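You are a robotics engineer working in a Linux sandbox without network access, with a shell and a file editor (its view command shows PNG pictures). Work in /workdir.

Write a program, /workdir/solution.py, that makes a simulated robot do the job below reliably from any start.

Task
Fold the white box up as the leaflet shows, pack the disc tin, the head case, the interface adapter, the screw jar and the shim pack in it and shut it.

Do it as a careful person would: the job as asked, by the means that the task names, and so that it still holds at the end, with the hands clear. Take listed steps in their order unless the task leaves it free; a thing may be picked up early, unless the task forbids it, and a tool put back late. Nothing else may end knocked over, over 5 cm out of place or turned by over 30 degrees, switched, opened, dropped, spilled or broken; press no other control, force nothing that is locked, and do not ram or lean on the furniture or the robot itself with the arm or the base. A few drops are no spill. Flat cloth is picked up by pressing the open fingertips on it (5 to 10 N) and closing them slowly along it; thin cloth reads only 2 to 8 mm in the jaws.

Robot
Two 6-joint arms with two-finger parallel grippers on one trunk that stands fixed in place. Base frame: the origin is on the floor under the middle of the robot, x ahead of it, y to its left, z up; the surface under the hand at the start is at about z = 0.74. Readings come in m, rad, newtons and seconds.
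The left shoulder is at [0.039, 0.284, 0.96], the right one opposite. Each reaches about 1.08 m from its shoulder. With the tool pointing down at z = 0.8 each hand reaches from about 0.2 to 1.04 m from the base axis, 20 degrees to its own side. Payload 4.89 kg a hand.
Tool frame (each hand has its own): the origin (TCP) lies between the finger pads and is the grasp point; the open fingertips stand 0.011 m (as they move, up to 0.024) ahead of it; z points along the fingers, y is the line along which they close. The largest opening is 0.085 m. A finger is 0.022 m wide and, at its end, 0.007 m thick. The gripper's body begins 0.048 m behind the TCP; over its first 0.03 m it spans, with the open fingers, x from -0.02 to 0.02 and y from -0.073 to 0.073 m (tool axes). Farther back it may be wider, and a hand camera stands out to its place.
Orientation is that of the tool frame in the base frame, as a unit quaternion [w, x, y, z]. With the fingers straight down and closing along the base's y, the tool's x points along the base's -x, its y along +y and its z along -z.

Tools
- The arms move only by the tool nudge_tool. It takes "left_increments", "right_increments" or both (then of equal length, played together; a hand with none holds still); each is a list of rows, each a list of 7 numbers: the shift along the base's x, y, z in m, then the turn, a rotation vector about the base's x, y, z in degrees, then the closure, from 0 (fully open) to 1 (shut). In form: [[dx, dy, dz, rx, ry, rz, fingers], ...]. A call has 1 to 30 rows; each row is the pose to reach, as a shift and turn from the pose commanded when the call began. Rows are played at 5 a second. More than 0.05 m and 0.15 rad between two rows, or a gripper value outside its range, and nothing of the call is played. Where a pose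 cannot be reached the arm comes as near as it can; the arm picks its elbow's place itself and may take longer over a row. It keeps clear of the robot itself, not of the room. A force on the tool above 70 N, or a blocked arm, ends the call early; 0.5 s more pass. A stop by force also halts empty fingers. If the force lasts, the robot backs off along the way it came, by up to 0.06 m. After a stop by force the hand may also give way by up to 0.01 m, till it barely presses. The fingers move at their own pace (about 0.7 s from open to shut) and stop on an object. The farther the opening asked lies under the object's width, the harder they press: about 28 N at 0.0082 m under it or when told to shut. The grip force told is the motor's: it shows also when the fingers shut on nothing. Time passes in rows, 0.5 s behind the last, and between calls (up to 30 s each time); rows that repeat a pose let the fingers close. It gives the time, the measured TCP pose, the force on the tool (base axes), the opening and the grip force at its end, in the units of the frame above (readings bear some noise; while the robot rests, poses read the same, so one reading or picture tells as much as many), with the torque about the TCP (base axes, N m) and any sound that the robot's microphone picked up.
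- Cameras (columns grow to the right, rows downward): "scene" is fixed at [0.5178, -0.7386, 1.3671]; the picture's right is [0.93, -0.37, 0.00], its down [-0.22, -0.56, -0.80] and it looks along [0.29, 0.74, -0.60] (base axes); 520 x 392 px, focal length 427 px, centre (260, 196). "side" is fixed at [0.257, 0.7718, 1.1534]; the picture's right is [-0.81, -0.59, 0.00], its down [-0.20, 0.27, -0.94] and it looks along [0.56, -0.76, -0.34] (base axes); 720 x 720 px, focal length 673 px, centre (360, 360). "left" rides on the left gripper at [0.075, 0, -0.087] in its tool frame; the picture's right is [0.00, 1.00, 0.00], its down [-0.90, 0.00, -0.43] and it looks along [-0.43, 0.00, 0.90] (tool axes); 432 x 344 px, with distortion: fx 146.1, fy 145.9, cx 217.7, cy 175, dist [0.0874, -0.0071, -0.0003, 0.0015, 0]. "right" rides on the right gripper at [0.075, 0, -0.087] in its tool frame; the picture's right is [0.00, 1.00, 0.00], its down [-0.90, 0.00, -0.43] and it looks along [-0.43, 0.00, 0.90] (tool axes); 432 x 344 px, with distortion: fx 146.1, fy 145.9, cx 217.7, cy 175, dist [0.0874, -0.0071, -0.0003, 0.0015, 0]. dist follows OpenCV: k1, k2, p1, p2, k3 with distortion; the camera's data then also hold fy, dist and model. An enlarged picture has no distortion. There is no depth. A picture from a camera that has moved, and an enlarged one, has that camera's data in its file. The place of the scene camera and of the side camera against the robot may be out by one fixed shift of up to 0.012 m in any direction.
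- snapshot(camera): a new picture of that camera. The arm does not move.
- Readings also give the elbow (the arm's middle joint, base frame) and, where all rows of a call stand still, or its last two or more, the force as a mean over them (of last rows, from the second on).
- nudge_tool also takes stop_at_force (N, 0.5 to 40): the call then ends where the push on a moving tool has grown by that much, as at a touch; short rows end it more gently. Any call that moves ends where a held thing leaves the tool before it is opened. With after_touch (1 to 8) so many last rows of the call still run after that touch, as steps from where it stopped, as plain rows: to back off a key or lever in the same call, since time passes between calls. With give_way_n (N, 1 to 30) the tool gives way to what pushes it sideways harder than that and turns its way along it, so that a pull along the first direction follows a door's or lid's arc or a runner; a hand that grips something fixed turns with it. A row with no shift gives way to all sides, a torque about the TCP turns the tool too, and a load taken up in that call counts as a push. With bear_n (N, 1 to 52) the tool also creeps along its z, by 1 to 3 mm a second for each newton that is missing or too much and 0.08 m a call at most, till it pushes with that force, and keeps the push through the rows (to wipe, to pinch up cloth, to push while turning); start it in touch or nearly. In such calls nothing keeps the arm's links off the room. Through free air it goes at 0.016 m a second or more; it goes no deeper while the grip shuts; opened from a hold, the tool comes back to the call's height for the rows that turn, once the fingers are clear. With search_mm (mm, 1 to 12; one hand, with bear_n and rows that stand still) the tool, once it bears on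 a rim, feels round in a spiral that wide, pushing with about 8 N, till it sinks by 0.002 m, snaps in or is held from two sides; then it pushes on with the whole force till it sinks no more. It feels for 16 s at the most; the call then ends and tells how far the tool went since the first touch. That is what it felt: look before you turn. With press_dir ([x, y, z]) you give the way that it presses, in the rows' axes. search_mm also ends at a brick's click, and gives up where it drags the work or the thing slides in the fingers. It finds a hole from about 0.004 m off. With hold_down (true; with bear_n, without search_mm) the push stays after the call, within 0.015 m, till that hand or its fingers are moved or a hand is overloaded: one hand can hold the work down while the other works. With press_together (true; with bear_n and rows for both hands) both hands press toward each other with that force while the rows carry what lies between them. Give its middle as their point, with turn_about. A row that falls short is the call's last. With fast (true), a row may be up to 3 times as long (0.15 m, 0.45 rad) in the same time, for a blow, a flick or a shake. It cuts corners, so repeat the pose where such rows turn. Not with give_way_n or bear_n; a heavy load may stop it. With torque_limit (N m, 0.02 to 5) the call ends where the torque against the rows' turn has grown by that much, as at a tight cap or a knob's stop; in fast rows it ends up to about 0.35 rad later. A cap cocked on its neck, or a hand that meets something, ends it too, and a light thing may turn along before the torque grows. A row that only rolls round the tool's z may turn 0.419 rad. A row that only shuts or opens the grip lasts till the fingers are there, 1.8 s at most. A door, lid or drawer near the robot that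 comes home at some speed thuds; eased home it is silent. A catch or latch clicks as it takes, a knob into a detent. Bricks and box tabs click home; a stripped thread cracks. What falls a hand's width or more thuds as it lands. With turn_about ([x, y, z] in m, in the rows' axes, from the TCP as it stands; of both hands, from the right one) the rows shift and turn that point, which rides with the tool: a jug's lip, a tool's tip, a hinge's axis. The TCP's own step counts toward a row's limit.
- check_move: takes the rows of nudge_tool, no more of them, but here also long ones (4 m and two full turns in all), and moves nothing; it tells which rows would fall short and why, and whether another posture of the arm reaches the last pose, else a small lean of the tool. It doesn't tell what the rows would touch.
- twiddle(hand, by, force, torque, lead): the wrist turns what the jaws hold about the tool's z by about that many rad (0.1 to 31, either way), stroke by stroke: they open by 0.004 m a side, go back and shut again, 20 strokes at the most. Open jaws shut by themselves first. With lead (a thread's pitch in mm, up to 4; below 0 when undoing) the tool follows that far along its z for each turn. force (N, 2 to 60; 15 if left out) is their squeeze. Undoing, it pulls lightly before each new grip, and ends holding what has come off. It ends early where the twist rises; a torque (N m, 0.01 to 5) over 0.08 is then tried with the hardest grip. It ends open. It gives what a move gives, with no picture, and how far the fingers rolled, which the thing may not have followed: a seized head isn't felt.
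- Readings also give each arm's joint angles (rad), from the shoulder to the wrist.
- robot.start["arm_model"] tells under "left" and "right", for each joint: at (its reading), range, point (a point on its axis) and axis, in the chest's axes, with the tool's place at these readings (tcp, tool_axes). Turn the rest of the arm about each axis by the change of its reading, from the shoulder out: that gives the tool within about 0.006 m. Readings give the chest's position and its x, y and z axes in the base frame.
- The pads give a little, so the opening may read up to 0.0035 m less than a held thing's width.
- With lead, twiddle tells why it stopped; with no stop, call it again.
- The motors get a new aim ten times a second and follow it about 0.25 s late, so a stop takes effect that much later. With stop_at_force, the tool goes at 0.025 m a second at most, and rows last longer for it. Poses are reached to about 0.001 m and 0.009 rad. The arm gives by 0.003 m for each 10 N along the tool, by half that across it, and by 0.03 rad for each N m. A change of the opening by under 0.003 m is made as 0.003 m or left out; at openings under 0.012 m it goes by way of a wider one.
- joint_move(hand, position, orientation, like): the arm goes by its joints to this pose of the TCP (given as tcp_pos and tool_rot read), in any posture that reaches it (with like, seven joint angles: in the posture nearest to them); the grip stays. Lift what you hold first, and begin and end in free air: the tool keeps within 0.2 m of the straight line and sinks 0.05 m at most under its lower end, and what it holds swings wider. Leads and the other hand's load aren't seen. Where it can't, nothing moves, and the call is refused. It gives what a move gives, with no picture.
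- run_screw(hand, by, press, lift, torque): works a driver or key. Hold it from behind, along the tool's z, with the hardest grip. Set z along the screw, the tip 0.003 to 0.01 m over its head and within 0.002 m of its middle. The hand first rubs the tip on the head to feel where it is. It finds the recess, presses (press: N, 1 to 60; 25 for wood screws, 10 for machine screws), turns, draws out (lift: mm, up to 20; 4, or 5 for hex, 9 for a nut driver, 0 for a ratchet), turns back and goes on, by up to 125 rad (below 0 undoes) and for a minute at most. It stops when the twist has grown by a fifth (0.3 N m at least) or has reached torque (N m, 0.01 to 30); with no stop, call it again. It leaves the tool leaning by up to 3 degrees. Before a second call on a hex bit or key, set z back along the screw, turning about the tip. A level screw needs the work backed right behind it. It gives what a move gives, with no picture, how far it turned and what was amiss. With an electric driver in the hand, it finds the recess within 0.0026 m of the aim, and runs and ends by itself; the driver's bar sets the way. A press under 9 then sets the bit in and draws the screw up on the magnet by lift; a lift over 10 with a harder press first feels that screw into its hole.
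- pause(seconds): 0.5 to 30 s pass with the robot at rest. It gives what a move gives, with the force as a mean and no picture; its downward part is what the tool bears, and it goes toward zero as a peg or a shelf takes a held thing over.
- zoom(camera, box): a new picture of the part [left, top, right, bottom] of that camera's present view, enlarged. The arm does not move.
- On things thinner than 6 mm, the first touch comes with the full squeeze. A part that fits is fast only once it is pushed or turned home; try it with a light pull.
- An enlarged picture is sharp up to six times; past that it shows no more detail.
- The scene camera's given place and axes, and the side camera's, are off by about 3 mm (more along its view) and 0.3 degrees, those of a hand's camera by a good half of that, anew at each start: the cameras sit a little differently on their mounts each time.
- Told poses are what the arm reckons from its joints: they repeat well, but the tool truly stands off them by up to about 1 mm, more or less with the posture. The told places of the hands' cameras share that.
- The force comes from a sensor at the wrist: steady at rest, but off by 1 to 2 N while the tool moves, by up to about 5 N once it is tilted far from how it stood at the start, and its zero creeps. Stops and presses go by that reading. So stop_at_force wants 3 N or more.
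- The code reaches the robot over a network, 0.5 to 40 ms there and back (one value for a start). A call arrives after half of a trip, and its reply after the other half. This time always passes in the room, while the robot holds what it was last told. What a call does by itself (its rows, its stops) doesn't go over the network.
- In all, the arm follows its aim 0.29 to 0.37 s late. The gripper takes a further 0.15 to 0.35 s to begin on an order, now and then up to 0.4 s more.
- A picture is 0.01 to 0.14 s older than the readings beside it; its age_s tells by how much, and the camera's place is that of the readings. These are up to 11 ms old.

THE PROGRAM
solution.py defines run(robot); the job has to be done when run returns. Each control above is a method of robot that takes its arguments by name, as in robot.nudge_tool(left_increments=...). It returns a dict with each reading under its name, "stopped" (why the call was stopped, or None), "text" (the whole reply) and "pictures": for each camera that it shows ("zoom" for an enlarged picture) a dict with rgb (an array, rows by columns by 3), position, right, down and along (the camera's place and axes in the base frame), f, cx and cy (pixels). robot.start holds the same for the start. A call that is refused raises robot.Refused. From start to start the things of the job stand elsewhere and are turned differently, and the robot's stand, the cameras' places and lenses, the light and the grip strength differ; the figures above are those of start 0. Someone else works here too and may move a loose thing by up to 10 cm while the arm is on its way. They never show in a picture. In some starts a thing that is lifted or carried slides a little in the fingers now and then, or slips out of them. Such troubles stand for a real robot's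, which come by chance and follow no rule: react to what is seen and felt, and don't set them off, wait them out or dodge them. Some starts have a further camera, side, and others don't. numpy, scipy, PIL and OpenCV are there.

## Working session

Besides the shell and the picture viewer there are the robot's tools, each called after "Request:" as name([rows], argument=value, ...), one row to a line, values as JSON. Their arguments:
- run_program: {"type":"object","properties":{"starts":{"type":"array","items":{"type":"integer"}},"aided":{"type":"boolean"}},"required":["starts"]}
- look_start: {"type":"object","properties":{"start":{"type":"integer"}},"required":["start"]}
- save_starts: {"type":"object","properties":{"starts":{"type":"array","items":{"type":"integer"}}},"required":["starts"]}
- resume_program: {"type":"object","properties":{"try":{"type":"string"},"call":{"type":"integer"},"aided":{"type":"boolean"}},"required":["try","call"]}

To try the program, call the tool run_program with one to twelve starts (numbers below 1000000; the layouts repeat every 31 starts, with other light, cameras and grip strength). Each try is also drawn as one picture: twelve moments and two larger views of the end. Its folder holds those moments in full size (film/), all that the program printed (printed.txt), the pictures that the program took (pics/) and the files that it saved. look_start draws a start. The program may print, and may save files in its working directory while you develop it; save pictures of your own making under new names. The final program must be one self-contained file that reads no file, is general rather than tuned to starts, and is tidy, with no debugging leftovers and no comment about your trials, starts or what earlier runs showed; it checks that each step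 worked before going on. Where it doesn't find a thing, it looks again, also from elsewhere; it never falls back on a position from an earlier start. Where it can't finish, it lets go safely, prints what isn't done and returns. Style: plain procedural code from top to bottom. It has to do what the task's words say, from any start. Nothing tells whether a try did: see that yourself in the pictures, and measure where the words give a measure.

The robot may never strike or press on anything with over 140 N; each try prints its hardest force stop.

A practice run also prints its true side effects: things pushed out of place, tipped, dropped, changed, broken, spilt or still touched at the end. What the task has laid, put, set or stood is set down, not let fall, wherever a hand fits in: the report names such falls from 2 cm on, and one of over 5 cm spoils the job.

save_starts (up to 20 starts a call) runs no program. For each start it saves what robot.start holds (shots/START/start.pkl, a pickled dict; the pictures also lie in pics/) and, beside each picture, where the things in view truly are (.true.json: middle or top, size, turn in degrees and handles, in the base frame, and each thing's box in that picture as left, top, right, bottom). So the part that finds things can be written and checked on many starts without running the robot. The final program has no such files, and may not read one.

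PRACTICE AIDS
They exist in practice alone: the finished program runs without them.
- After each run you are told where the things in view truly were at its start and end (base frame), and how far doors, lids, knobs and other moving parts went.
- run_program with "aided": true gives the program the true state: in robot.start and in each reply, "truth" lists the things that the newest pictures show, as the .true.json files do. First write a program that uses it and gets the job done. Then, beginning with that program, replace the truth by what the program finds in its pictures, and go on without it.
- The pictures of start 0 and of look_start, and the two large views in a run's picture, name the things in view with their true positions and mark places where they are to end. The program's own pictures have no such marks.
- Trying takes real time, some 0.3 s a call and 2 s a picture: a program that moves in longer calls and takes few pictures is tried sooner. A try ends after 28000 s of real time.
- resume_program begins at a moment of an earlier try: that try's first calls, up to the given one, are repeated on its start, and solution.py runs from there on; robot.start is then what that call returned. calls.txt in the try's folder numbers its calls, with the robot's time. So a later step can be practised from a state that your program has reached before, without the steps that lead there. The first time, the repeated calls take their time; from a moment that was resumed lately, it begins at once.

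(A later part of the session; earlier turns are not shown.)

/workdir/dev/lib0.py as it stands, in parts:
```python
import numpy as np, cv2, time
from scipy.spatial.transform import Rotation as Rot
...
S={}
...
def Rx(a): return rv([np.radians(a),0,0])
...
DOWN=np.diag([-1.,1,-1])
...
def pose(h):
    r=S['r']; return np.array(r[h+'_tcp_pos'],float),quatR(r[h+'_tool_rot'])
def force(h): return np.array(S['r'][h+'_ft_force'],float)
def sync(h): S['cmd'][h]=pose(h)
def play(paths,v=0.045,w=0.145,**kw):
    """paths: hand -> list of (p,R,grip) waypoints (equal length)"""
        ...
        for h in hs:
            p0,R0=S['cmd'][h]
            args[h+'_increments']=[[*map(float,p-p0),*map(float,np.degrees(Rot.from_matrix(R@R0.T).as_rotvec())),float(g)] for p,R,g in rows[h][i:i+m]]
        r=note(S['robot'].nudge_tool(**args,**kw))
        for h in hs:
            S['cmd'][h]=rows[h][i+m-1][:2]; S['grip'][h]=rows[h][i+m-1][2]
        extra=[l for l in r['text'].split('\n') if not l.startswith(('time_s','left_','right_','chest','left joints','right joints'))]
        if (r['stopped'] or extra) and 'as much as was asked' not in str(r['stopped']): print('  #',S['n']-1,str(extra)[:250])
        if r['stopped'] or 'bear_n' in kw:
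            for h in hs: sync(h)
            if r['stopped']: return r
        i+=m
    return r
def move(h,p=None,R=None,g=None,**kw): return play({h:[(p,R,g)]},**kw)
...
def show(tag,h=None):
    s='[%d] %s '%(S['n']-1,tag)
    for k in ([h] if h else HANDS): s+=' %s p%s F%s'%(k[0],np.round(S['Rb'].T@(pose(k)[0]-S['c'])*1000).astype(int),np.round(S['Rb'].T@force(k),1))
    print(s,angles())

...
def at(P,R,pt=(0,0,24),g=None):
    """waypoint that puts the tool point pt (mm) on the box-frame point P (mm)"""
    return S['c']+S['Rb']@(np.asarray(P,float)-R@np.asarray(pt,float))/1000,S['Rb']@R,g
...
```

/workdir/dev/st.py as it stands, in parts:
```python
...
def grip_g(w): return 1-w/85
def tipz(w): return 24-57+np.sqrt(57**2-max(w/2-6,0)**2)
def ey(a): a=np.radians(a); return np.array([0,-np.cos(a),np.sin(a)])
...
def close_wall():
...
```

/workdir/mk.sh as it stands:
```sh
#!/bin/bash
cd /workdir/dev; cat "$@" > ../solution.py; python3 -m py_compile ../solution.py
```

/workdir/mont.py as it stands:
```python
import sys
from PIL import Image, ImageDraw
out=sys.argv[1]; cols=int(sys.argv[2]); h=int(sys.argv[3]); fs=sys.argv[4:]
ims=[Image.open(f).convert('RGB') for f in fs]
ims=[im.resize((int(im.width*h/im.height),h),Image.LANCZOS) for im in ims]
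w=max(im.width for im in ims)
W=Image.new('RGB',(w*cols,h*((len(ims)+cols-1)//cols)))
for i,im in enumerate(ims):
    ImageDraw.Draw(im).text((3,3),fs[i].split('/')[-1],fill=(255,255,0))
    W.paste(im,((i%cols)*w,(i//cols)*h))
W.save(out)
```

```bash
cd /workdir && cat dev/st.py && ls dev runs && cat dev/e18.py && cat dry.py
```

```text
F,B='right','left'; CB=(11,0,24)
class Stop(Exception): pass
def up(h,d=90,g=None): return rel(h,[0,0,d],g)
def carry(target,yaw):
    reframe(); c,Rb=S['c'],S['Rb']
    RL=Rz(-90)@DOWN; RR=Rz(90)@DOWN; T=(0,0,11)
    play({B:[at([0,322,70],RL,T,0),at([0,322,12],RL,T)],F:[at([0,-192,70],RR,T,0),at([0,-192,12],RR,T)]})
    play({B:[at([0,318,0.8],RL,T)],F:[at([0,-187,0.8],RR,T)]},v=0.004)
    play({B:[at([0,314.5,0.8],RL,T)],F:[at([0,-182.5,0.8],RR,T)]},v=0.002); show('clamped')
    a0=np.degrees(np.arctan2(Rb[1,0],Rb[0,0])); path={B:[],F:[]}
    for t in np.linspace(0,1,int(max(np.linalg.norm(target-c)/0.012,abs(yaw-a0)/3))+2)[1:]:
        S['c'],S['Rb']=c+t*(target-c),Rz(a0+t*(yaw-a0))
        path[B].append(at([0,314.5,0.8],RL,T)); path[F].append(at([0,-182.5,0.8],RR,T))
    play(path); show('carried')
    play({B:[at([0,322,2],RL,T),at([0,322,90],RL,T)],F:[at([0,-192,2],RR,T),at([0,-192,90],RR,T)]},v=0.03); show('free')
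RF=lean(-90,20,-1); RBH=lean(90,20,-1)
def wait(t): note(S['robot'].pause(seconds=t))
def far_side(t=10):
    reframe(); R=slant(55,53)
    play({F:[at([-105,0,90],RF,g=1),at([-105,0,12],RF,CB)],B:[at([140,30,110],R,CB,1),at([142,30,60],R,CB)]})
    play({F:[at([-105,0,-12],RF,CB)]},v=0.005); show('seesaw')
    play({B:[at([140,30,25],R,CB),at([118,30,20],R,CB)]},v=0.015)
    play({F:[at([-105,0,20],RF,CB)]},v=0.008); show('released')
    hold(F,[10,-40,3],RF,25); show('held'); reframe()
    H=[86.5,30,1.5]
    play({B:arc(H,X,R,35,152,step=8)},v=0.01); wait(t); show('far side',B)
    play({B:arc(H,X,R,146,60,step=15)+[at([130,30,100],R,CB)]}); show('rest',B)
def near_side(t=10):
    R=slant(140,48,cam=-1); H=[-86.5,30,1.5]
    play({B:[at([0,130,110],Rx(-35)@DOWN),at([-145,30,70],R,top(R)),at([-145,30,-16],R,top(R))]})
    play({B:arc(H,-X,R,-22,152,step=8)},v=0.01); wait(t); show('near side',B)
    play({B:arc(H,-X,R,146,60,step=15)+[at([-130,30,100],R,top(R))]}); show('rest',B)
def mix(R0,R1,t): return rv(Rot.from_matrix(R1@R0.T).as_rotvec()*np.clip(t,0,1))@R0
def tipat(P,R,n):
    P=np.asarray(P)-n*(max(TIP@R.T@n)-24*R[:,2]@n)
    P[2]=max(P[2],5+24*R[2,2]-min(TIP@R[2]))
    return at(P,R,g=1)
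def ang(n): return S['truth'].get('white box '+n,{}).get('now',90)
def ear(h,sx,sy,to=152,side=82,t=0):
    R0=slant(sy*(90-45*sx),35,cam=sx); sg=np.radians(side)
    s=np.array([sx*np.cos(sg),0,np.sin(sg)]); m=np.array([-sx*np.sin(sg),0,np.cos(sg)])
    def way(e,dz=0):
        a=np.radians(e); d=sy*Y*np.cos(a)+m*np.sin(a); n=-sy*Y*np.sin(a)+m*np.cos(a)
        return tipat(np.array([sx*86.5,sy*73.2,1.5+dz])+10*s+40*d-1.5*n,mix(R0,DOWN,(e-20)/70),n)
    play({h:[way(-35,75),way(-35)]})
    play({h:[way(e) for e in np.r_[-20:50:10,52:to:12,to]]},v=0.012); t and wait(t); show('ear',h)
    play({h:[way(e) for e in(125,100,75,55)]+[way(55,70)]},v=0.03); show('rest',h)
def swap(h,P):
    k=B if h==F else F
    hold(h,P,RF if h==F else RBH,25)
    play({k:[up(k,80)]}); show('swapped')
def grip_g(w): return 1-w/85
def tipz(w): return 24-57+np.sqrt(57**2-max(w/2-6,0)**2)
def ey(a): a=np.radians(a); return np.array([0,-np.cos(a),np.sin(a)])
def prebend():
    def way(a,f,out=0,g=None):
        e=ey(a+f); n=ey(a+f+90); P=np.array([-65,-76.7,1.5])+48*ey(a)+6.8*ey(a+f-min(13,f/2))+26*e
        z=unit(X-0.36*e-n*0.47*max(0,1-(a+f)/85))
        return at(P-out*X,orient(z,-e),g=g)
    def via(pts,n=4): return [way(*(np.array(p)+(np.array(q)-p)*t)) for p,q in zip(pts,pts[1:]) for t in np.linspace(0,1,n+1)[1:]]
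    p,R,g=way(0,0,40,0.68)
    play({F:[(p+[-0.02,0,0.09],R,g),(p,R,g),way(0,0)]}); show('fork',F)
    play({F:via([(0,0),(88,0)],12)},v=0.012); show('wall up',F)
    play({F:[way(88,0,g=1)]*3}); show('gripped %.1f'%(S['r'][F+'_opening']*1000),F)
    play({F:via([(88,0),(94,35)],5)},v=0.012); show('bent',F)
    play({F:via([(94,35),(70,52),(45,78)])},v=0.012); show('back',F)
    play({F:via([(45,78),(20,112),(8,140)])},v=0.012); wait(5); show('creased %.1f'%(S['r'][F+'_opening']*1000),F); look('side')
    play({F:via([(8,140),(30,88)],6)},v=0.012)
    play({F:[way(30,88,g=0.65)]*3+[way(30,88,55)]}); show('let go',F)
def close_wall():
    def way(P,t,w): return at([0,*P],Rx(t)@DOWN,(0,-w/2,tipz(w)),grip_g(w))
    def vee(f,l=33):
        b=min(f-3,90); I=(np.array([0,-76.7,49.5])+6.8*ey(90+b)+l*ey(90+f)-0.5*ey(180+f))[1:]
        O=np.array([-76.7,np.interp(f,[90,180],[14,17])]); d=I-O
        return way(O,np.degrees(np.arctan2(d[1],d[0])),np.hypot(*d))
    play({F:[(pose(F)[0]+[0,0,0.08],None,0),way((-150,60),40,85),way((-135,14),35,85)]}); show('behind',F)
    P=[way((-76.7,1.5)+30*ey(a)[1:]-0.5*ey(a+90)[1:],40,85) for a in(30,42,54,64,72,80,87)]
    play({F:P+[way((-77.5,22),48,85),way((-77.2,14),55,85),way((-77.2,14),55,80),way((-77.2,14),55,75),way((-77.2,14),55,70)]},v=0.008); show('wall up',F); look('side')
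    for fs in((66,74,82),(90,97),(104,111),(118,125),(132,139,146),(153,160),(167,174)):
        play({F:[vee(f) for f in fs]},v=0.006); show('close %d %.1f %s'%(fs[-1],S['r'][F+'_opening']*1000,S['r'][F+'_grip_force']),F)
        if np.linalg.norm(force(F))>35: return
    play({F:[at([0,-73.3,17],DOWN,g=1)]*4}); show('pinch %.1f %s'%(S['r'][F+'_opening']*1000,S['r'][F+'_grip_force']),F)
dev:
e1.py
e10.py
e11.py
e12.py
e13.py
e14.py
e15.py
e16.py
e17.py
e18.py
e18m.py
e2.py
e3.py
e4.py
e5.py
e6.py
e7.py
e8.py
e9.py
lib0.py
st.py

runs:
003_start0
004_start1
005_start1
006_start1
007_start1
008_start1
008_start22
009_start1
009_start22
010_start1
011_start23
012_start23
013_start1
014_start1
015_start1
016_start1
017_start1
018_start1
019_start1
020_start1
021_start1
022_start1
023_start1
def run(robot):
    init(robot); S['cams']={}; reframe()
    close_wall(); look('side')
    play({F:[up(F,0,0.65)]*3+[up(F,80)]}); show('end'); look('side')
"""dry run of solution.py: no physics; reports reach, joint range, clearances. usage: dry.py [x y yaw] """
import sys, pickle, json, numpy as np, os, importlib.util, glob
from scipy.spatial.transform import Rotation as Rot
from scipy.spatial import cKDTree
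def qR(q): return Rot.from_quat([q[1],q[2],q[3],q[0]]).as_matrix()
def Rq(R): q=Rot.from_matrix(R).as_quat(); return [q[3],q[0],q[1],q[2]]
RANGE=np.array([[-2.967,2.967],[-1.658,1.954],[0.035,2.862],[-1.152,4.765],[-2.967,2.967],[-3.054,3.054]])
def arm(h,p,R):
    s=1 if h=='left' else -1; B=np.array([0.06,0.42*s,0.96])
    W=np.asarray(p,float)-0.242*R[:,2]-B
    d=np.hypot(W[0],W[1]); phi=np.arctan2(W[1],W[0])+s*np.arcsin(min(1,0.134/d))
    u=np.array([np.cos(phi),np.sin(phi),0]); n=np.array([-u[1],u[0],0])
    a5=np.cross(R[:,2],n); sn=np.linalg.norm(a5); a5/=sn
    P=W-0.1*a5; r,z=P@u,P[2]; D=np.hypot(r,z)
    el=np.arccos(np.clip((D*D-0.425**2-0.392**2)/(2*0.425*0.392),-1,1))
    q2=np.arctan2(r,z)-np.arctan2(0.392*np.sin(el),0.425+0.392*np.cos(el))
    q4=q2+el+np.arctan2(a5[2],a5@u)
    q5=np.arccos(np.clip(-s*R[:,2]@n,-1,1))
    q6=s*np.arctan2(np.cross(-a5,R[:,0])@(-R[:,2]),-a5@R[:,0])
    E=B+0.425*(np.sin(q2)*u+np.cos(q2)*np.array([0,0,1])); W1=B+r*u+np.array([0,0,z])
    caps=[(E,W1,0.045),(W1+0.03*s*n,B+P,0.042),(B+P-0.05*a5,B+W,0.042),(B+W-0.05*R[:,2],p-0.13*R[:,2],0.042)]
    return np.array([-s*phi,q2,el,q4,q5,q6]),D/0.817,caps
def boxpts(x0,x1,y0,y1,z0,z1,st=6):
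    g=[np.linspace(a,b,max(2,int(np.ceil((b-a)/st))+1)) for a,b in((x0,x1),(y0,y1),(z0,z1))]
    P=np.stack(np.meshgrid(*g,indexing='ij'),-1).reshape(-1,3)
    m=np.zeros(len(P),bool)
    for k,(a,b) in enumerate(((x0,x1),(y0,y1),(z0,z1))): m|=np.isclose(P[:,k],a)|np.isclose(P[:,k],b)
    return P[m]
_g={}
def gripper(op):
    """surface points in tool frame, mm; op opening mm"""
    op=round(op/2)*2
    if op in _g: return _g[op]
    o=op/2; tip=24-13*(op/85)**2; P=[]
    for s in(1,-1):
        Q=[boxpts(-11,11,o,o+6.5,tip-6,tip,3),boxpts(-11,11,o,o+13,tip-44,tip-6,4)]
        for t in np.linspace(0,1,8):
            z=tip-49-t*(41-(24-tip)); yo=(o+29)*(1-t)+(65+8*op/85)*t; yi=(o+6)*(1-t)+10*t; w=15 if t<.3 else 20
            Q.append(boxpts(-w,w,yi,yo,z-5,z,7))
        Q=np.concatenate(Q); Q[:,1]*=s; P.append(Q)
    P+=[boxpts(-20,20,-55,55,-91,-66,8),boxpts(-37,37,-40,40,-140,-101,10),boxpts(-58,-35,-20,20,-126,-83,8),boxpts(68,100,-20,20,-126,-86,8)]
    _g[op]=np.concatenate(P); return _g[op]
def segd(P,a,b):
    t=np.clip((P-a)@(b-a)/((b-a)@(b-a)),0,1); return np.linalg.norm(P-a-t[:,None]*(b-a),axis=1)
class Mock:
    class Refused(Exception): pass
    def __init__(s,start,edge=0.579):
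        s.start=start; s.edge=edge; s.n=0; s.t=0; s.verbose=True; s.bad=0
        s.P={h:(np.array(start[h+'_tcp_pos']),qR(start[h+'_tool_rot'])) for h in('left','right')}
        s.op={h:start[h+'_opening']*1000 for h in s.P}; s.q6={h:arm(h,*s.P[h])[0][5] for h in s.P}
    def reply(s):
        r=dict(stopped=None,text='',time_s=s.t,truth=s.start.get('truth',[]),pictures={})
        for h,(p,R) in s.P.items():
            q=arm(h,p,R)[0]; q[5]=s.q6[h]
            r.update({h+'_tcp_pos':list(p),h+'_tool_rot':Rq(R),h+'_ft_force':[0,0,0],h+'_moment':[0,0,0],h+'_opening':s.op[h]/1000,h+'_grip_force':0,h+'_joint angles':[q[0],q[1],0,*q[2:]]})
        return r
    def check(s,worst):
        pts={};caps={}
        for h,(p,R) in s.P.items():
            q,st,caps[h]=arm(h,p,R); q[5]+=2*np.pi*round((s.q6[h]-q[5])/(2*np.pi)); s.q6[h]=q[5]
            if q[3]<-1.5: q[3]+=2*np.pi
            pts[h]=p+gripper(s.op[h])@R.T/1000
            def w(k,v): worst[k]=min(worst.get(k,9e9),v)
            w(h[0]+' reach',(1-st)*817); w(h[0]+' q5',np.degrees(min(q[4],np.pi-q[4]))-15)
            m=np.minimum(q-RANGE[:,0],RANGE[:,1]-q); m[2]=9; w(h[0]+' joint%d'%(np.argmin(m)+1),np.degrees(m.min()))
            Q=pts[h]; dx=np.maximum(s.edge-Q[:,0],0); dz=Q[:,2]-0.74
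            w(h[0]+' table',1000*np.where(dx>0,np.hypot(dx,np.maximum(dz,0)),dz).min()+8)
            for a,b,r in caps[h]:
                for c in(a,b): w(h[0]+' armtable',1000*(np.hypot(max(s.edge-c[0],0),max(c[2]-0.74,0))-r))
        w('hands',1000*cKDTree(pts['left']).query(pts['right'][::3])[0].min())
        for h,k in(('left','right'),('right','left')):
            for a,b,r in caps[h]:
                w('arm-hand',1000*(segd(pts[k][::5],a,b).min()-r))
                for c,d,r2 in caps[k]: w('arms',1000*(segd(np.linspace(c,d,8),a,b).min()-r-r2)-20)
    def nudge_tool(s,left_increments=None,right_increments=None,**kw):
        s.n+=1; inc={'left':left_increments,'right':right_increments}; P0=dict(s.P); worst={}
        N=len(left_increments or right_increments); assert N<=30
        for i in range(N):
            for h,rows in inc.items():
                if rows:
                    r=rows[i]; p,R=P0[h][0]+r[:3],Rot.from_rotvec(np.radians(r[3:6])).as_matrix()@P0[h][1]
                    assert np.linalg.norm(p-s.P[h][0])<=0.0501 and Rot.from_matrix(R@s.P[h][1].T).magnitude()<=0.42,(s.n,i)
                    s.P[h]=(p,R); s.op[h]=85*(1-r[6])
            s.check(worst)
        s.t+=N*0.2+0.5
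        bad={k:round(v) for k,v in worst.items() if v<10}
        if bad: s.bad+=1; print('call',s.n,'rows',N,bad)
        return s.reply()
    def snapshot(s,camera):
        s.n+=1; r=s.reply(); r['pictures']={camera:s.start['pictures'].get(camera,s.start['pictures']['scene'])}; return r
    def zoom(s,camera,box):
        s.n+=1; r=s.reply(); r['pictures']={'zoom':s.start['pictures'][camera]}; return r
    def pause(s,seconds): s.n+=1; s.t+=seconds; return s.reply()
def load():
    os.makedirs('/tmp/dry',exist_ok=True); os.chdir('/tmp/dry')
    sp=importlib.util.spec_from_file_location('sol','/workdir/solution.py'); m=importlib.util.module_from_spec(sp); sp.loader.exec_module(m); return m
if __name__=='__main__':
    a=[float(x) for x in sys.argv[1:]] or [0.648,0.05,-1]
    st=pickle.load(open('/workdir/shots/1/start.pkl','rb'))
    st['truth']=[dict(name='white box',centre=[a[0],a[1],0.741],yaw=a[2],tilt=0)]
    m=load(); r=Mock(st); m.run(r); print('calls',r.n,'time %.0f'%r.t)
```

```bash
cd /workdir && ls runs/023_start1 runs/023_start1/pics runs/021_start1/pics start0/pics && cat runs/023_start1/log.txt && cat runs/021_start1/log.txt && cat runs/022_start1/log.txt && cat runs/020_start1/log.txt
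```

```text
runs/021_start1/pics:
075_zoom.json
075_zoom.png
085_side.json
085_side.png
086_zoom.json
086_zoom.png
090_zoom.json
090_zoom.png
093_zoom.json
093_zoom.png
104_zoom.json
104_zoom.png
106_zoom.json
106_zoom.png

runs/023_start1:
calls.txt
film
film.png
log.txt
pics
printed.txt
solution.py

runs/023_start1/pics:
092_zoom.json
092_zoom.png
095_side.json
095_side.png
096_zoom.json
096_zoom.png
107_zoom.json
107_zoom.png
109_zoom.json
109_zoom.png

start0/pics:
000_left.json
000_left.png
000_right.json
000_right.png
000_scene.json
000_scene.png
000_side.json
000_side.png
[1] behind  r p[   0 -106   48] F[ 2.7 -1.2  1.8] ([0.638, -0.006, 0.741], 1.0, 0) FrWa 29, InWa 3, LeBaEa 75, LeFrEa 84, LeSi 78, RiBaEa 74, RiFrEa 83, RiSi 78, WaTo 76
  # 2 ['stopped in row 15 (right hand): the held thing left the tool; the commanded pose is now the measured one']
[2] wall up  r p[  0 -74  52] F[ 3.8 -6.6  0.8] ([0.638, -0.006, 0.741], 1.0, 0) FrWa 68, InWa 2, LeBaEa 75, LeFrEa 84, LeSi 79, RiBaEa 74, RiFrEa 84, RiSi 79, WaTo 70
[5] close 82 62.9 12.3  r p[  1 -75  48] F[  3.5 -13.3   2.8] ([0.638, -0.006, 0.741], 1.0, 0) FrWa 64, InWa 5, LeBaEa 75, LeFrEa 88, LeSi 80, RiBaEa 74, RiFrEa 88, RiSi 79, WaTo 86
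[6] close 97 58.1 19.2  r p[  0 -71  46] F[  3.7 -20.    1.5] ([0.638, -0.005, 0.741], 1.0, 0) FrWa 64, InWa 6, LeBaEa 75, LeFrEa 95, LeSi 84, RiBaEa 74, RiFrEa 96, RiSi 84, WaTo 94
[7] close 111 54.0 22.6  r p[  0 -69  44] F[  0.2 -17.4   1.9] ([0.638, -0.004, 0.741], 1.0, 0) FrWa 64, InWa 8, LeBaEa 75, LeFrEa 98, LeSi 89, RiBaEa 74, RiFrEa 98, RiSi 89, WaTo 100
[8] close 125 52.2 23.0  r p[  0 -67  42] F[  2.  -11.9   1.4] ([0.638, -0.004, 0.741], 1.0, 0) FrWa 64, InWa 12, LeBaEa 75, LeFrEa 97, LeSi 89?, RiBaEa 74, RiFrEa 98, RiSi 89, WaTo 96
[9] close 146 51.1 20.8  r p[  0 -64  43] F[3.7 4.7 0.5] ([0.638, -0.004, 0.743], 1.0, 1) FrWa 69, InWa 32, LeBaEa 75, LeFrEa 103, LeSi 91, RiBaEa 74, RiFrEa 103, RiSi 91, WaTo 82
[10] close 160 52.5 23.3  r p[  0 -67  45] F[ 0.3 13.5  5.4] ([0.638, -0.005, 0.741], 1.0, 0) FrWa 69, InWa 35, LeBaEa 75, LeFrEa 103, LeSi 91, RiBaEa 74, RiFrEa 103, RiSi 91, WaTo 80
[11] close 174 50.7 19.6  r p[  0 -69  45] F[-1.8 22.  11.7] ([0.638, -0.005, 0.741], 1.0, 0) FrWa 70, InWa 60, LeBaEa 75, LeFrEa 97, LeSi 92, RiBaEa 74, RiFrEa 92, RiSi 91, WaTo 60
[12] pinch 50.3 20.2  r p[  0 -70  44] F[-1.2 29.2 17.6] ([0.638, -0.006, 0.741], 1.0, 0) FrWa 69, InWa 62, LeBaEa 75, LeFrEa 89, LeSi 91, RiBaEa 74, RiFrEa 89, RiSi 91, WaTo 58
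  # 14 ['stops so far: 1, the hardest at 70 N', 'stopped in row 5 (left hand): the force on the tool passed its limit at 70 N (the readings are from after the stop); the commanded pose is now the measured one']
[14] end  l p[19 47 29] F[0.2 0.2 2.6] r p[  0 -81  92] F[ 0.1 -0.4  1.5] ([0.638, -0.007, 0.741], 1.0, 0) FrWa 34, InWa 32, LeBaEa 75, LeFrEa 84, LeSi 82, RiBaEa 74, RiFrEa 83, RiSi 82, WaTo 61
[1] fork  r p[ -85 -165   12] F[ 2.1 -0.4  0. ] ([0.637, -0.006, 0.741], 1.0, 0) LeBaEa 75, LeFrEa 84, LeSi 79, RiBaEa 74, RiFrEa 83?, RiSi 78
[2] wall up  r p[-88 -80  91] F[ 1.7 -1.6  0.1] ([0.637, -0.006, 0.741], 1.0, 0) FrWa 75, InWa 5, LeBaEa 75, LeFrEa 86, LeSi 79, RiBaEa 74, RiFrEa 83?, RiSi 78, WaTo 6
[3] gripped 3.3  r p[-88 -80  91] F[ 0.6 -2.7  2.4] ([0.637, -0.006, 0.741], 1.0, 0) FrWa 87, LeBaEa 75, LeFrEa 89, LeSi 79, RiBaEa 74, RiFrEa 83?, RiSi 78
[4] bent  r p[-88 -48  83] F[-4.1 -3.2  4.2] ([0.637, -0.006, 0.741], 1.0, 0) FrWa 94, InWa 14, LeBaEa 75, LeFrEa 114, LeSi 78, RiBaEa 74, RiFrEa 83?, RiSi 78, WaTo 20
[5] back  r p[-88 -89  71] F[-4.2 -1.2  5. ] ([0.638, -0.006, 0.741], 1.0, 0) FrWa 46, InWa 15, LeBaEa 75, LeFrEa 84, LeSi 78, RiBaEa 74, RiFrEa 83?, RiSi 78, WaTo 63
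[7] creased 3.0  r p[-87 -90  29] F[-3.1  1.2  3.1] ([0.638, -0.006, 0.741], 1.0, 0) FrWa 6, InWa 11, LeBaEa 75, LeFrEa 88, LeSi 78, RiBaEa 74, RiFrEa 83?, RiSi 78, WaTo 131
[11] let go  r p[-142 -101   62] F[ 1.5 -0.6 -0.5] ([0.638, -0.006, 0.741], 1.0, 0) FrWa 29, InWa 3, LeBaEa 75, LeFrEa 84, LeSi 78, RiBaEa 74, RiFrEa 83, RiSi 78, WaTo 86?
[13] behind  r p[   0 -106   47] F[ 3.  -0.7  1.7] ([0.638, -0.006, 0.741], 1.0, 0) FrWa 29, InWa 3, LeBaEa 75, LeFrEa 84, LeSi 78?, RiBaEa 74, RiFrEa 83, RiSi 78, WaTo 76
[14] wall up  r p[  0 -56  67] F[ 0.8 -6.2  1.4] ([0.638, -0.006, 0.741], 1.0, 0) FrWa 80, InWa 2, LeBaEa 75, LeFrEa 94, LeSi 78?, RiBaEa 74, RiFrEa 95, RiSi 78, WaTo 68
[16] close 66 67.3 1.9  r p[  1 -64  64] F[ 3.6 -5.7  3.4] ([0.638, -0.006, 0.741], 1.0, 0) FrWa 86, InWa 2, LeBaEa 75, LeFrEa 99, LeSi 78?, RiBaEa 74, RiFrEa 100, RiSi 78, WaTo 64
[17] close 54 60.3 12.9  r p[  1 -74  60] F[ 6.1 -9.9  3.7] ([0.638, -0.006, 0.741], 1.0, 0) FrWa 72, InWa 4, LeBaEa 75, LeFrEa 89, LeSi 78?, RiBaEa 74, RiFrEa 89, RiSi 80, WaTo 78
[18] close 47 58.5 22.3  r p[  0 -75  59] F[  4.1 -15.4   8.2] ([0.638, -0.006, 0.741], 1.0, 0) FrWa 69, InWa 5, LeBaEa 75, LeFrEa 89, LeSi 78?, RiBaEa 74, RiFrEa 90, RiSi 81, WaTo 83
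[19] close 41 55.1 19.5  r p[  0 -70  54] F[  3.4 -13.6  10.6] ([0.638, -0.006, 0.741], 1.0, 0) FrWa 70, InWa 7, LeBaEa 75, LeFrEa 95, LeSi 78?, RiBaEa 74, RiFrEa 95, RiSi 87, WaTo 94
[20] close 32 53.3 19.1  r p[  0 -64  47] F[ 3.8 -7.3 13.3] ([0.638, -0.006, 0.741], 1.0, 0) FrWa 73, InWa 17, LeBaEa 75, LeFrEa 99, LeSi 78?, RiBaEa 74, RiFrEa 99, RiSi 90, WaTo 91
[21] close 21 53.3 20.4  r p[  0 -65  42] F[ 0.5  2.3 16.8] ([0.638, -0.006, 0.741], 1.0, 0) FrWa 73, InWa 20, LeBaEa 75, LeFrEa 99, LeSi 78?, RiBaEa 74, RiFrEa 99, RiSi 90, WaTo 90
[22] close 14 53.3 20.5  r p[  0 -66  41] F[ 3.1 18.3 16.7] ([0.638, -0.006, 0.741], 1.0, 0) FrWa 72, InWa 25, LeBaEa 75, LeFrEa 89, LeSi 78?, RiBaEa 74, RiFrEa 89, RiSi 90, WaTo 86
[23] pinch 48.8 14.9  r p[ -1 -83  34] F[ 2.3 -4.5  4.9] ([0.638, -0.006, 0.741], 1.0, 0) FrWa 56, InWa 19, LeBaEa 75, LeFrEa 85, LeSi 78?, RiBaEa 74, RiFrEa 85, RiSi 85, WaTo 87
  # 25 ['stopped in row 5 (right hand): the held thing left the tool; the commanded pose is now the measured one']
[25] end  l p[20 46 29] F[-2.7  0.1 22.7] r p[ -3 -81 112] F[ 0.3 -0.   0.3] ([0.638, -0.006, 0.741], 1.0, 0) FrWa 38, InWa 9, LeBaEa 75, LeFrEa 84, LeSi 78?, RiBaEa 74, RiFrEa 83, RiSi 82, WaTo 63
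[1] behind  r p[ -31 -139   82] F[ 1.8 -0.9  0.4] ([0.638, -0.006, 0.741], 1.0, 0) FrWa 29, InWa 3, LeBaEa 75, LeFrEa 84, LeSi 78, RiBaEa 74, RiFrEa 83?, RiSi 78, WaTo 76
[2] roll (65, 92, 31)  r p[-30 -68  87] F[-0.  -1.6  1.8] ([0.638, -0.006, 0.741], 1.0, 0) FrWa 57, InWa 4, LeBaEa 75, LeFrEa 90, LeSi 78?, RiBaEa 74, RiFrEa 91, RiSi 78, WaTo 93
[3] roll (81, 93, 32)  r p[-29 -48  79] F[ 0.9 -1.9  4.7] ([0.638, -0.006, 0.741], 1.0, 0) FrWa 75, InWa 5, LeBaEa 75, LeFrEa 115, LeSi 84, RiBaEa 74, RiFrEa 91?, RiSi 84, WaTo 93
[4] roll (87, 94, 32)  r p[-30 -43  76] F[ 2.3 -1.4  4.8] ([0.638, -0.006, 0.741], 1.0, 0) FrWa 79, InWa 5, LeBaEa 75, LeFrEa 122, LeSi 87, RiBaEa 74, RiFrEa 91?, RiSi 87, WaTo 93
[5] roll (91, 98, 33)  r p[-30 -38  73] F[ 0.5 -3.9  8.5] ([0.638, -0.006, 0.741], 1.0, 0) FrWa 84, InWa 5, LeBaEa 75, LeFrEa 128, LeSi 92, RiBaEa 74, RiFrEa 91?, RiSi 92, WaTo 95
[6] roll (92, 112, 33)  r p[-30 -37  72] F[-2.3 -8.1 26.2] ([0.638, -0.006, 0.741], 1.0, 0) FrWa 84, InWa 5, LeBaEa 75, LeFrEa 128, LeSi 92, RiBaEa 74, RiFrEa 91?, RiSi 92, WaTo 94
[7] roll (92, 127, 33)  r p[-30 -37  71] F[-12.   -3.8  59.4] ([0.638, -0.006, 0.741], 1.0, 0) FrWa 84, InWa 7, LeBaEa 75, LeFrEa 128, LeSi 92, RiBaEa 74, RiFrEa 91?, RiSi 92, WaTo 93
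[10] end  l p[20 46 28] F[-3.7  0.6 25.6] r p[-31 -23 114] F[ 0.6 -0.3 -0.2] ([0.638, -0.006, 0.741], 1.0, 0) FrWa 41, InWa 2, LeBaEa 75, LeFrEa 84, LeSi 82, RiBaEa 74, RiFrEa 91?, RiSi 82, WaTo 76
[0] start  r p[-45 -37  94] F[ 1.1 -3.5  2.4] ([0.647, -0.009, 0.741], 8.0, 0) FrWa 96, InWa 13, LeBaEa 75, LeFrEa 120, LeSi 76, RiBaEa 74, RiSi 77, WaTo 47
[1] down  r p[-45 -34  89] F[ 1.  -3.3  5.8] ([0.647, -0.009, 0.741], 8.0, 0) FrWa 96, InWa 14, LeBaEa 75, LeFrEa 120, LeSi 76, RiBaEa 74, RiSi 76, WaTo 52
[2] back  r p[-45 -37  87] F[0.1 0.3 6.9] ([0.647, -0.009, 0.741], 8.0, 0) FrWa 96, InWa 14, LeBaEa 75, LeFrEa 120, LeSi 76, RiBaEa 74, RiSi 76, WaTo 54
[3] back  r p[-45 -40  86] F[1.  0.9 5.8] ([0.647, -0.009, 0.741], 8.0, 0) FrWa 95, InWa 14, LeBaEa 75, LeFrEa 120, LeSi 76, RiBaEa 74, RiSi 77, WaTo 55
[4] back  r p[-45 -45  85] F[0.7 0.5 5.2] ([0.647, -0.009, 0.741], 8.0, 0) FrWa 95, InWa 12, LeBaEa 75, LeFrEa 120, LeSi 77, RiBaEa 74, RiSi 77, WaTo 56
[5] back  r p[-45 -49  84] F[0.4 0.5 5.1] ([0.647, -0.009, 0.741], 8.0, 0) FrWa 95, InWa 12, LeBaEa 75, LeFrEa 120, LeSi 77, RiBaEa 74, RiSi 77, WaTo 57
[6] back  r p[-44 -53  83] F[0.6 1.1 7.2] ([0.647, -0.009, 0.741], 8.0, 0) FrWa 95, InWa 11, LeBaEa 75, LeFrEa 120, LeSi 77, RiBaEa 74, RiSi 77, WaTo 58
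[9] roll 95  r p[-40 -49  84] F[ 3.  -0.5  5. ] ([0.647, -0.009, 0.741], 8.0, 0) FrWa 95, InWa 10, LeBaEa 75, LeFrEa 119, LeSi 78, RiBaEa 74, RiSi 78, WaTo 59
[12] end  l p[18 47 28] F[ 2.  -1.9 25.7] r p[-41 -49 151] F[ 0.7 -0.2 -0.1] ([0.647, -0.009, 0.741], 8.0, 0) FrWa 95?, LeBaEa 75, LeFrEa 84, LeSi 78, RiBaEa 74, RiFrEa 83, RiSi 78, WaTo 33
```

View /workdir/start0/pics/000_scene.png

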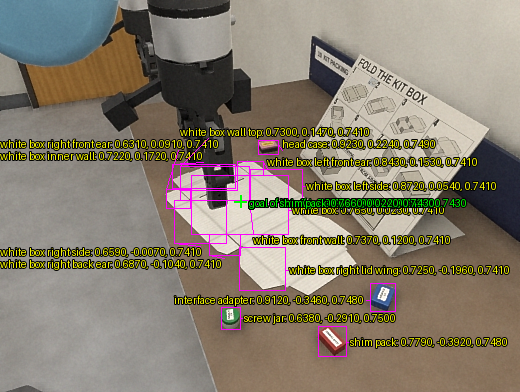

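```bash
cd /workdir && python3 mont.py m.png 2 520 runs/021_start1/pics/086_zoom.png runs/021_start1/pics/090_zoom.png runs/023_start1/pics/096_zoom.png runs/023_start1/pics/107_zoom.png; ls runs/003_start0/pics pics | head -40
```

```text
pics:

runs/003_start0/pics:
000_left.json
000_left.png
000_right.json
000_right.png
000_scene.json
000_scene.png
000_side.json
000_side.png
001_zoom.json
001_zoom.png
002_zoom.json
002_zoom.png
003_zoom.json
003_zoom.png
004_zoom.json
004_zoom.png
005_zoom.json
005_zoom.png
```

View /workdir/m.png

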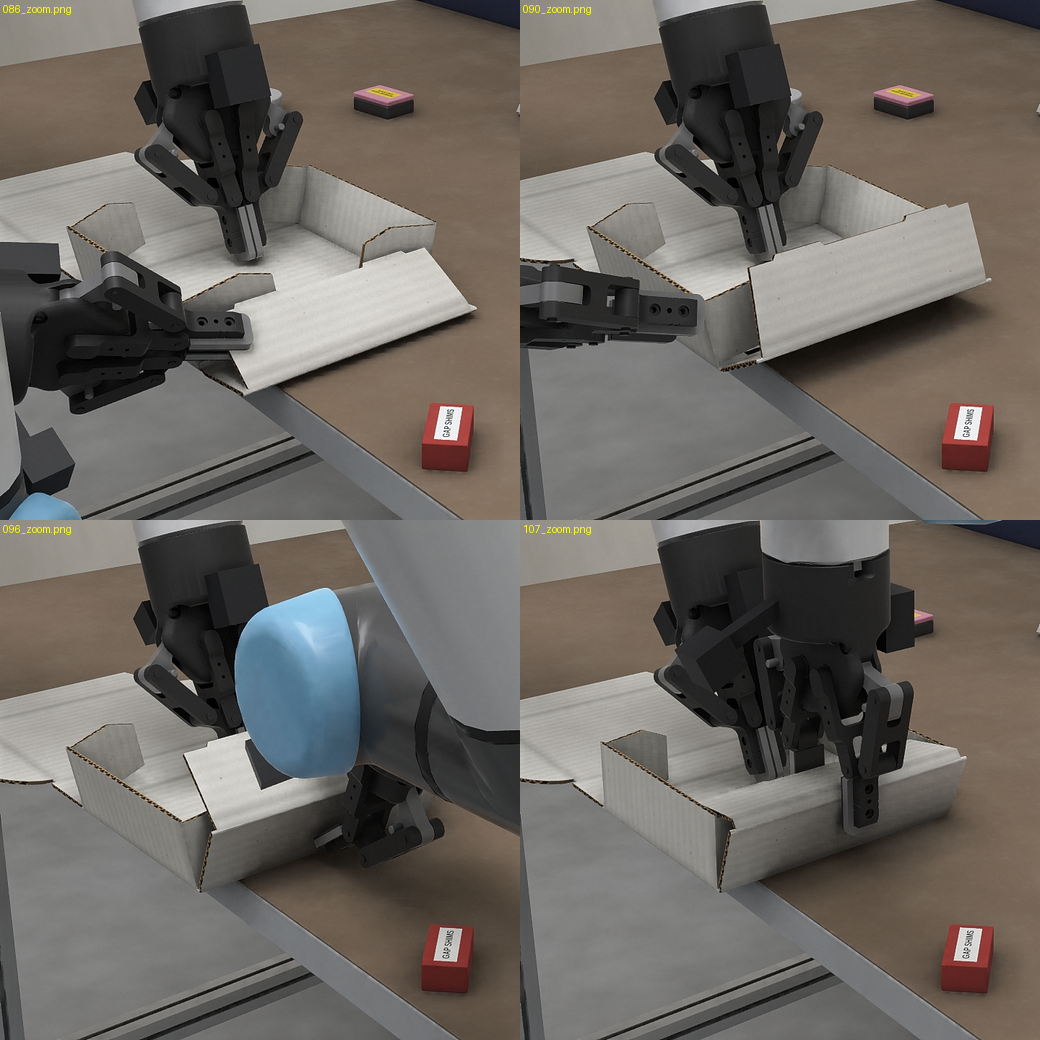

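```bash
cd /workdir && python3 - <<'E'
s=open('dev/lib0.py').read()
s=s.replace("import numpy as np, cv2, time","import numpy as np, cv2, time, re")
s=s.replace("""        if r['stopped'] or 'bear_n' in kw:
            for h in hs: sync(h)
""","""        if r['stopped'] or 'bear_n' in kw:
            for h in hs: sync(h)
            if r['stopped'] and 'held thing left' in r['stopped'] and not S.get('carrying'):
                k=int(re.search(r'stopped in row (\\d+)',r['text']).group(1)); i+=max(1,k-1); continue
""")
open('dev/lib0.py','w').write(s)
s=open('dev/st.py').read()
s=s[:s.index('def close_wall')]+'''def close_wall():
    def way(P,t,w): return at([0,*P],Rx(t)@DOWN,(0,-w/2,tipz(w)),grip_g(w))
    def vee(f,l=22):
        b=min(f,90); I=(np.array([0,-76.7,49.5])+6.8*ey(90+b)+l*ey(90+f)+np.interp(f,[64,90],[-1.5,2.5])*ey(180+f))[1:]
        O=np.array([-76.2,np.interp(f,[64,90,150,180],[34,31,27,24])]); d=I-O
        return way(O,np.degrees(np.arctan2(d[1],d[0])),np.hypot(*d))
    play({F:[(pose(F)[0]+[0,0,0.08],None,0),way((-150,60),40,85),way((-135,14),40,85)]}); show('behind',F)
    P=[way((-76.7,1.5)+33*ey(a)[1:]-0.5*ey(a+90)[1:],np.interp(a,[54,87],[40,52]),85) for a in(30,42,54,64,72,80,87)]
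    play({F:P},v=0.008); show('wall up',F)
    play({F:[way((-77.2,34),52,w) for w in range(80,44,-5)]+[vee(60)]},v=0.008); show('nested %.1f %s'%(S['r'][F+'_opening']*1000,S['r'][F+'_grip_force']),F)
    for fs in((66,72,78),(84,90),(97,104),(111,118),(125,132),(139,146),(153,160),(167,174)):
        play({F:[vee(f) for f in fs]},v=0.006); show('close %d %.1f %s'%(fs[-1],S['r'][F+'_opening']*1000,S['r'][F+'_grip_force']),F)
        if np.linalg.norm(force(F))>40: return
    play({F:[at([0,-73.3,17],DOWN,g=1)]*4}); show('pinch %.1f %s'%(S['r'][F+'_opening']*1000,S['r'][F+'_grip_force']),F)
'''
open('dev/st.py','w').write(s)
E
cat dev/e18m.py; ./mk.sh lib0.py st.py e18.py e18m.py && python3 dry.py 0.638 -0.006 1; ./mk.sh lib0.py st.py e18.py
```

```text
run0=run
def run(robot):
    init(robot); reframe(); hold(B,[20,48,3],RBH); move(F,*at([-60,-106,90],DOWN)); robot.start.update(robot.reply(),pictures=robot.start['pictures']); run0(robot)
calls 20 time 25
```

Request:
resume_program(try="021_start1", call=65, aided=true)

```text
start 1: the program ran to its end; ended at 193 s after 17 calls; force stops 0; side effects: kit box is still touched; picture: runs/024_start1/film.png
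truly, at the start (base frame, m): white box middle [0.762, -0.059, 0.741], turned -4.0 degrees; disc tin middle [0.851, 0.344, 0.748], turned -104.0 degrees; white box inside top [0.762, -0.057, 0.743], turned -4.0 degrees; head case middle [0.949, 0.269, 0.749], turned 97.0 degrees; interface adapter middle [0.648, -0.348, 0.748], turned -95.0 degrees; screw jar middle [0.916, -0.324, 0.75], turned 75.0 degrees; shim pack middle [0.614, -0.242, 0.748], turned 46.0 degrees; white box inner wall middle [0.752, -0.214, 0.741], turned to 0.0 degrees (shut 90.0, open 0.0); white box wall top middle [0.754, -0.187, 0.741], turned to -0.0 degrees (shut 90.0, open 0.0); white box front wall middle [0.755, -0.16, 0.741], turned to -0.0 degrees (shut 90.0, open 0.0); white box left front ear middle [0.645, -0.154, 0.741], turned to -0.0 degrees (shut 90.0, open 0.0); white box right front ear middle [0.866, -0.169, 0.741], turned to -0.0 degrees (shut 90.0, open 0.0); white box left lid wing middle [0.676, 0.146, 0.741], turned to 0.0 degrees (shut 90.0, open 0.0); white box left back ear middle [0.659, 0.048, 0.741], turned to 0.0 degrees (shut 90.0, open 0.0); white box left side middle [0.652, -0.052, 0.741], turned to 0.0 degrees (shut 90.0, open 0.0); white box lid middle [0.775, 0.137, 0.741], turned to 0.0 degrees (shut 90.0, open 0.0)
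truly, at the end (base frame, m): white box middle [0.638, -0.006, 0.741], turned 1.0 degrees; disc tin middle [0.851, 0.344, 0.748], turned -104.0 degrees; white box inside top [0.638, -0.004, 0.743], turned 1.0 degrees; head case middle [0.949, 0.269, 0.749], turned 97.0 degrees; interface adapter middle [0.648, -0.348, 0.748], turned -95.0 degrees; screw jar middle [0.916, -0.324, 0.75], turned 75.0 degrees; shim pack middle [0.614, -0.242, 0.748], turned 46.0 degrees; white box right back ear middle [0.7, 0.076, 0.768], turned to 73.6 degrees (shut 90.0, open 0.0); white box inner wall middle [0.64, -0.087, 0.793], turned to 32.5 degrees (shut 90.0, open 0.0); white box back wall middle [0.636, 0.095, 0.742], turned to 0.3 degrees (shut 90.0, open 0.0); white box wall top middle [0.641, -0.111, 0.782], turned to 75.5 degrees (shut 90.0, open 0.0); white box right side middle [0.728, -0.004, 0.765], turned to 83.3 degrees (shut 90.0, open 0.0); white box left back ear middle [0.573, 0.073, 0.768], turned to 74.9 degrees (shut 90.0, open 0.0); white box front wall middle [0.641, -0.098, 0.76], turned to 51.0 degrees (shut 90.0, open 0.0); white box left front ear middle [0.58, -0.084, 0.769], turned to 83.9 degrees (shut 90.0, open 0.0); white box right front ear middle [0.701, -0.081, 0.769], turned to 83.7 degrees (shut 90.0, open 0.0)
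truly, parts that move: white box inner wall turns from 90 (shut) to 0 (open) degrees: 0 at the start, 0 to 61.9 on the way, 32.5 at the end; white box wall top turns from 90 (shut) to 0 (open) degrees: -0 at the start, -0 to 98.6 on the way, 75.5 at the end; white box front wall turns from 90 (shut) to 0 (open) degrees: -0 at the start, -0 to 92.9 on the way, 51 at the end; white box left front ear turns from 90 (shut) to 0 (open) degrees: -0 at the start, -0 to 108.7 on the way, 83.9 at the end; white box right front ear turns from 90 (shut) to 0 (open) degrees: -0 at the start, -0 to 109.1 on the way, 83.7 at the end; white box left lid wing turns from 90 (shut) to 0 (open) degrees: 0 at the start, 0 to 0 on the way, 0 at the end; white box left back ear turns from 90 (shut) to 0 (open) degrees: 0 at the start, 0 to 74.9 on the way, 74.9 at the end; white box left side turns from 90 (shut) to 0 (open) degrees: 0 at the start, 0 to 91.7 on the way, 83.2 at the end
```

```bash
cd /workdir && cat runs/024_start1/log.txt; ls runs/024_start1/pics
```

```text
[1] behind  r p[   0 -109   51] F[ 3.3 -1.   2.7] ([0.638, -0.006, 0.741], 1.0, 0) FrWa 29, InWa 3, LeBaEa 75, LeFrEa 84, LeSi 78, RiBaEa 74, RiFrEa 83, RiSi 78, WaTo 76
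[2] wall up  r p[  0 -63  75] F[ 0.2 -6.7  3.1] ([0.638, -0.006, 0.741], 1.0, 0) FrWa 83, InWa 2, LeBaEa 75, LeFrEa 97, LeSi 78, RiBaEa 74, RiFrEa 98, RiSi 78, WaTo 67
[3] nested 39.2 0.0  r p[  0 -81  64] F[ 2.7 -5.1  4.8] ([0.638, -0.006, 0.741], 1.0, 0) FrWa 93, LeBaEa 75, LeFrEa 109, LeSi 80, RiBaEa 74, RiFrEa 109, RiSi 80, WaTo 61
[4] close 78 36.6 0.7  r p[  0 -77  61] F[ 3.2 -4.8  4.2] ([0.638, -0.006, 0.741], 1.0, 0) FrWa 91, InWa 3, LeBaEa 75, LeFrEa 106, LeSi 86, RiBaEa 74, RiFrEa 107, RiSi 85, WaTo 76
[5] close 90 32.9 1.9  r p[  1 -74  61] F[ 0.2 -4.1  7.5] ([0.638, -0.006, 0.741], 1.0, 0) FrWa 91, InWa 6, LeBaEa 75, LeFrEa 105, LeSi 89, RiBaEa 74, RiFrEa 105, RiSi 89, WaTo 86
[6] close 104 31.1 3.0  r p[  0 -72  60] F[ 0.3 -5.2 12.9] ([0.638, -0.006, 0.741], 1.0, 0) FrWa 91, InWa 10, LeBaEa 75, LeFrEa 102, LeSi 92, RiBaEa 74, RiFrEa 102, RiSi 92, WaTo 92
[7] close 118 29.6 10.0  r p[  0 -70  61] F[-0.7 -3.5 22.9] ([0.638, -0.006, 0.741], 1.0, 0) FrWa 91, InWa 19, LeBaEa 75, LeFrEa 101, LeSi 92, RiBaEa 74, RiFrEa 101, RiSi 92, WaTo 89
  # 8 ['stopped in row 3 (right hand): the held thing left the tool; the commanded pose is now the measured one']
[9] close 132 23.3 3.9  r p[  0 -71  53] F[-0.8 -0.2  0.8] ([0.638, -0.006, 0.741], 1.0, 0) FrWa 90, InWa 41, LeBaEa 75, LeFrEa 90, LeSi 90, RiBaEa 74, RiFrEa 90, RiSi 90, WaTo 98
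[10] close 146 18.9 5.7  r p[  0 -72  53] F[-1.9 -1.1  2.3] ([0.638, -0.006, 0.741], 1.0, 0) FrWa 90, InWa 51, LeBaEa 75, LeFrEa 90, LeSi 90, RiBaEa 74, RiFrEa 90, RiSi 90, WaTo 99
[11] close 160 16.6 13.0  r p[  0 -74  53] F[1.4 2.2 6.3] ([0.638, -0.006, 0.741], 1.0, 0) FrWa 90, InWa 58, LeBaEa 75, LeFrEa 90, LeSi 90, RiBaEa 74, RiFrEa 90, RiSi 90, WaTo 98
[12] close 174 17.0 23.7  r p[  0 -80  50] F[ 1.8 10.1 12.9] ([0.638, -0.006, 0.741], 1.0, 0) FrWa 89, InWa 62, LeBaEa 75, LeFrEa 90, LeSi 90, RiBaEa 74, RiFrEa 90, RiSi 90, WaTo 97
[13] pinch 17.8 24.0  r p[  1 -71  51] F[-5.6 12.4 32.9] ([0.638, -0.006, 0.741], 1.0, 0) FrWa 89, InWa 62, LeBaEa 75, LeFrEa 90, LeSi 90, RiBaEa 74, RiFrEa 90, RiSi 90, WaTo 97
[16] end  l p[20 46 28] F[-2.4  0.  24.8] r p[ -1 -77 116] F[ 0.2 -0.3  0.2] ([0.638, -0.006, 0.741], 1.0, 0) FrWa 51, InWa 32, LeBaEa 75, LeFrEa 84, LeSi 83, RiBaEa 74, RiFrEa 84, RiSi 83, WaTo 76
092_zoom.json
092_zoom.png
108_side.json
108_side.png
109_zoom.json
109_zoom.png
111_zoom.json
111_zoom.png
```

```bash
cd /workdir && python3 - <<'E'
s=open('dev/st.py').read()
s=s[:s.index('def close_wall')]+'''def close_wall():
    def way(P,t,w): return at([0,*P],Rx(t)@DOWN,(0,-w/2,tipz(w)),grip_g(w))
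    def vee(f):
        b=min(f,90); l=np.interp(f,[100,125,140],[23,28,38])
        I=(np.array([0,-76.7,49.5])+6.8*ey(90+b)+l*ey(90+f)+np.interp(f,[64,90,120,135],[-1.5,2.5,2.5,0])*ey(180+f))[1:]
        O=np.array([-76.7,np.interp(f,[64,90,120,140],[34,31,28,19])]); d=I-O
        return way(O,np.degrees(np.arctan2(d[1],d[0])),np.hypot(*d))
    def tell(s): show(s+' %.1f %s'%(S['r'][F+'_opening']*1000,S['r'][F+'_grip_force']),F)
    play({F:[(pose(F)[0]+[0,0,0.08],None,0),way((-150,60),40,85),way((-135,14),40,85)]}); show('behind',F)
    P=[way((-76.7,1.5)+33*ey(a)[1:]-0.5*ey(a+90)[1:],np.interp(a,[54,87],[40,52]),85) for a in(30,42,54,64,72,80,86)]
    play({F:P+[way((-79,34),52,w) for w in range(80,44,-5)]+[vee(60)]},v=0.008); tell('nested')
    for fs in((66,72,78,84,90),(97,104,111,118),(124,129),(133,137,140)):
        play({F:[vee(f) for f in fs]},v=0.006); tell('close %d'%fs[-1])
    for ws in((28,25),(22,19),(16,13),(10,6)):
        play({F:[way((min(-77.5,-73.3-w/2),np.interp(w,[10,28],[23,19.5])),0,w) for w in ws]},v=0.006); tell('pinch %d'%ws[-1])
        if np.linalg.norm(force(F))>40: return
    play({F:[(None,None,1)]*3}); tell('pinch')
'''
open('dev/st.py','w').write(s)
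E
./mk.sh lib0.py st.py e18.py e18m.py && python3 dry.py 0.638 -0.006 1; ./mk.sh lib0.py st.py e18.py
```

```text
calls 19 time 25
```

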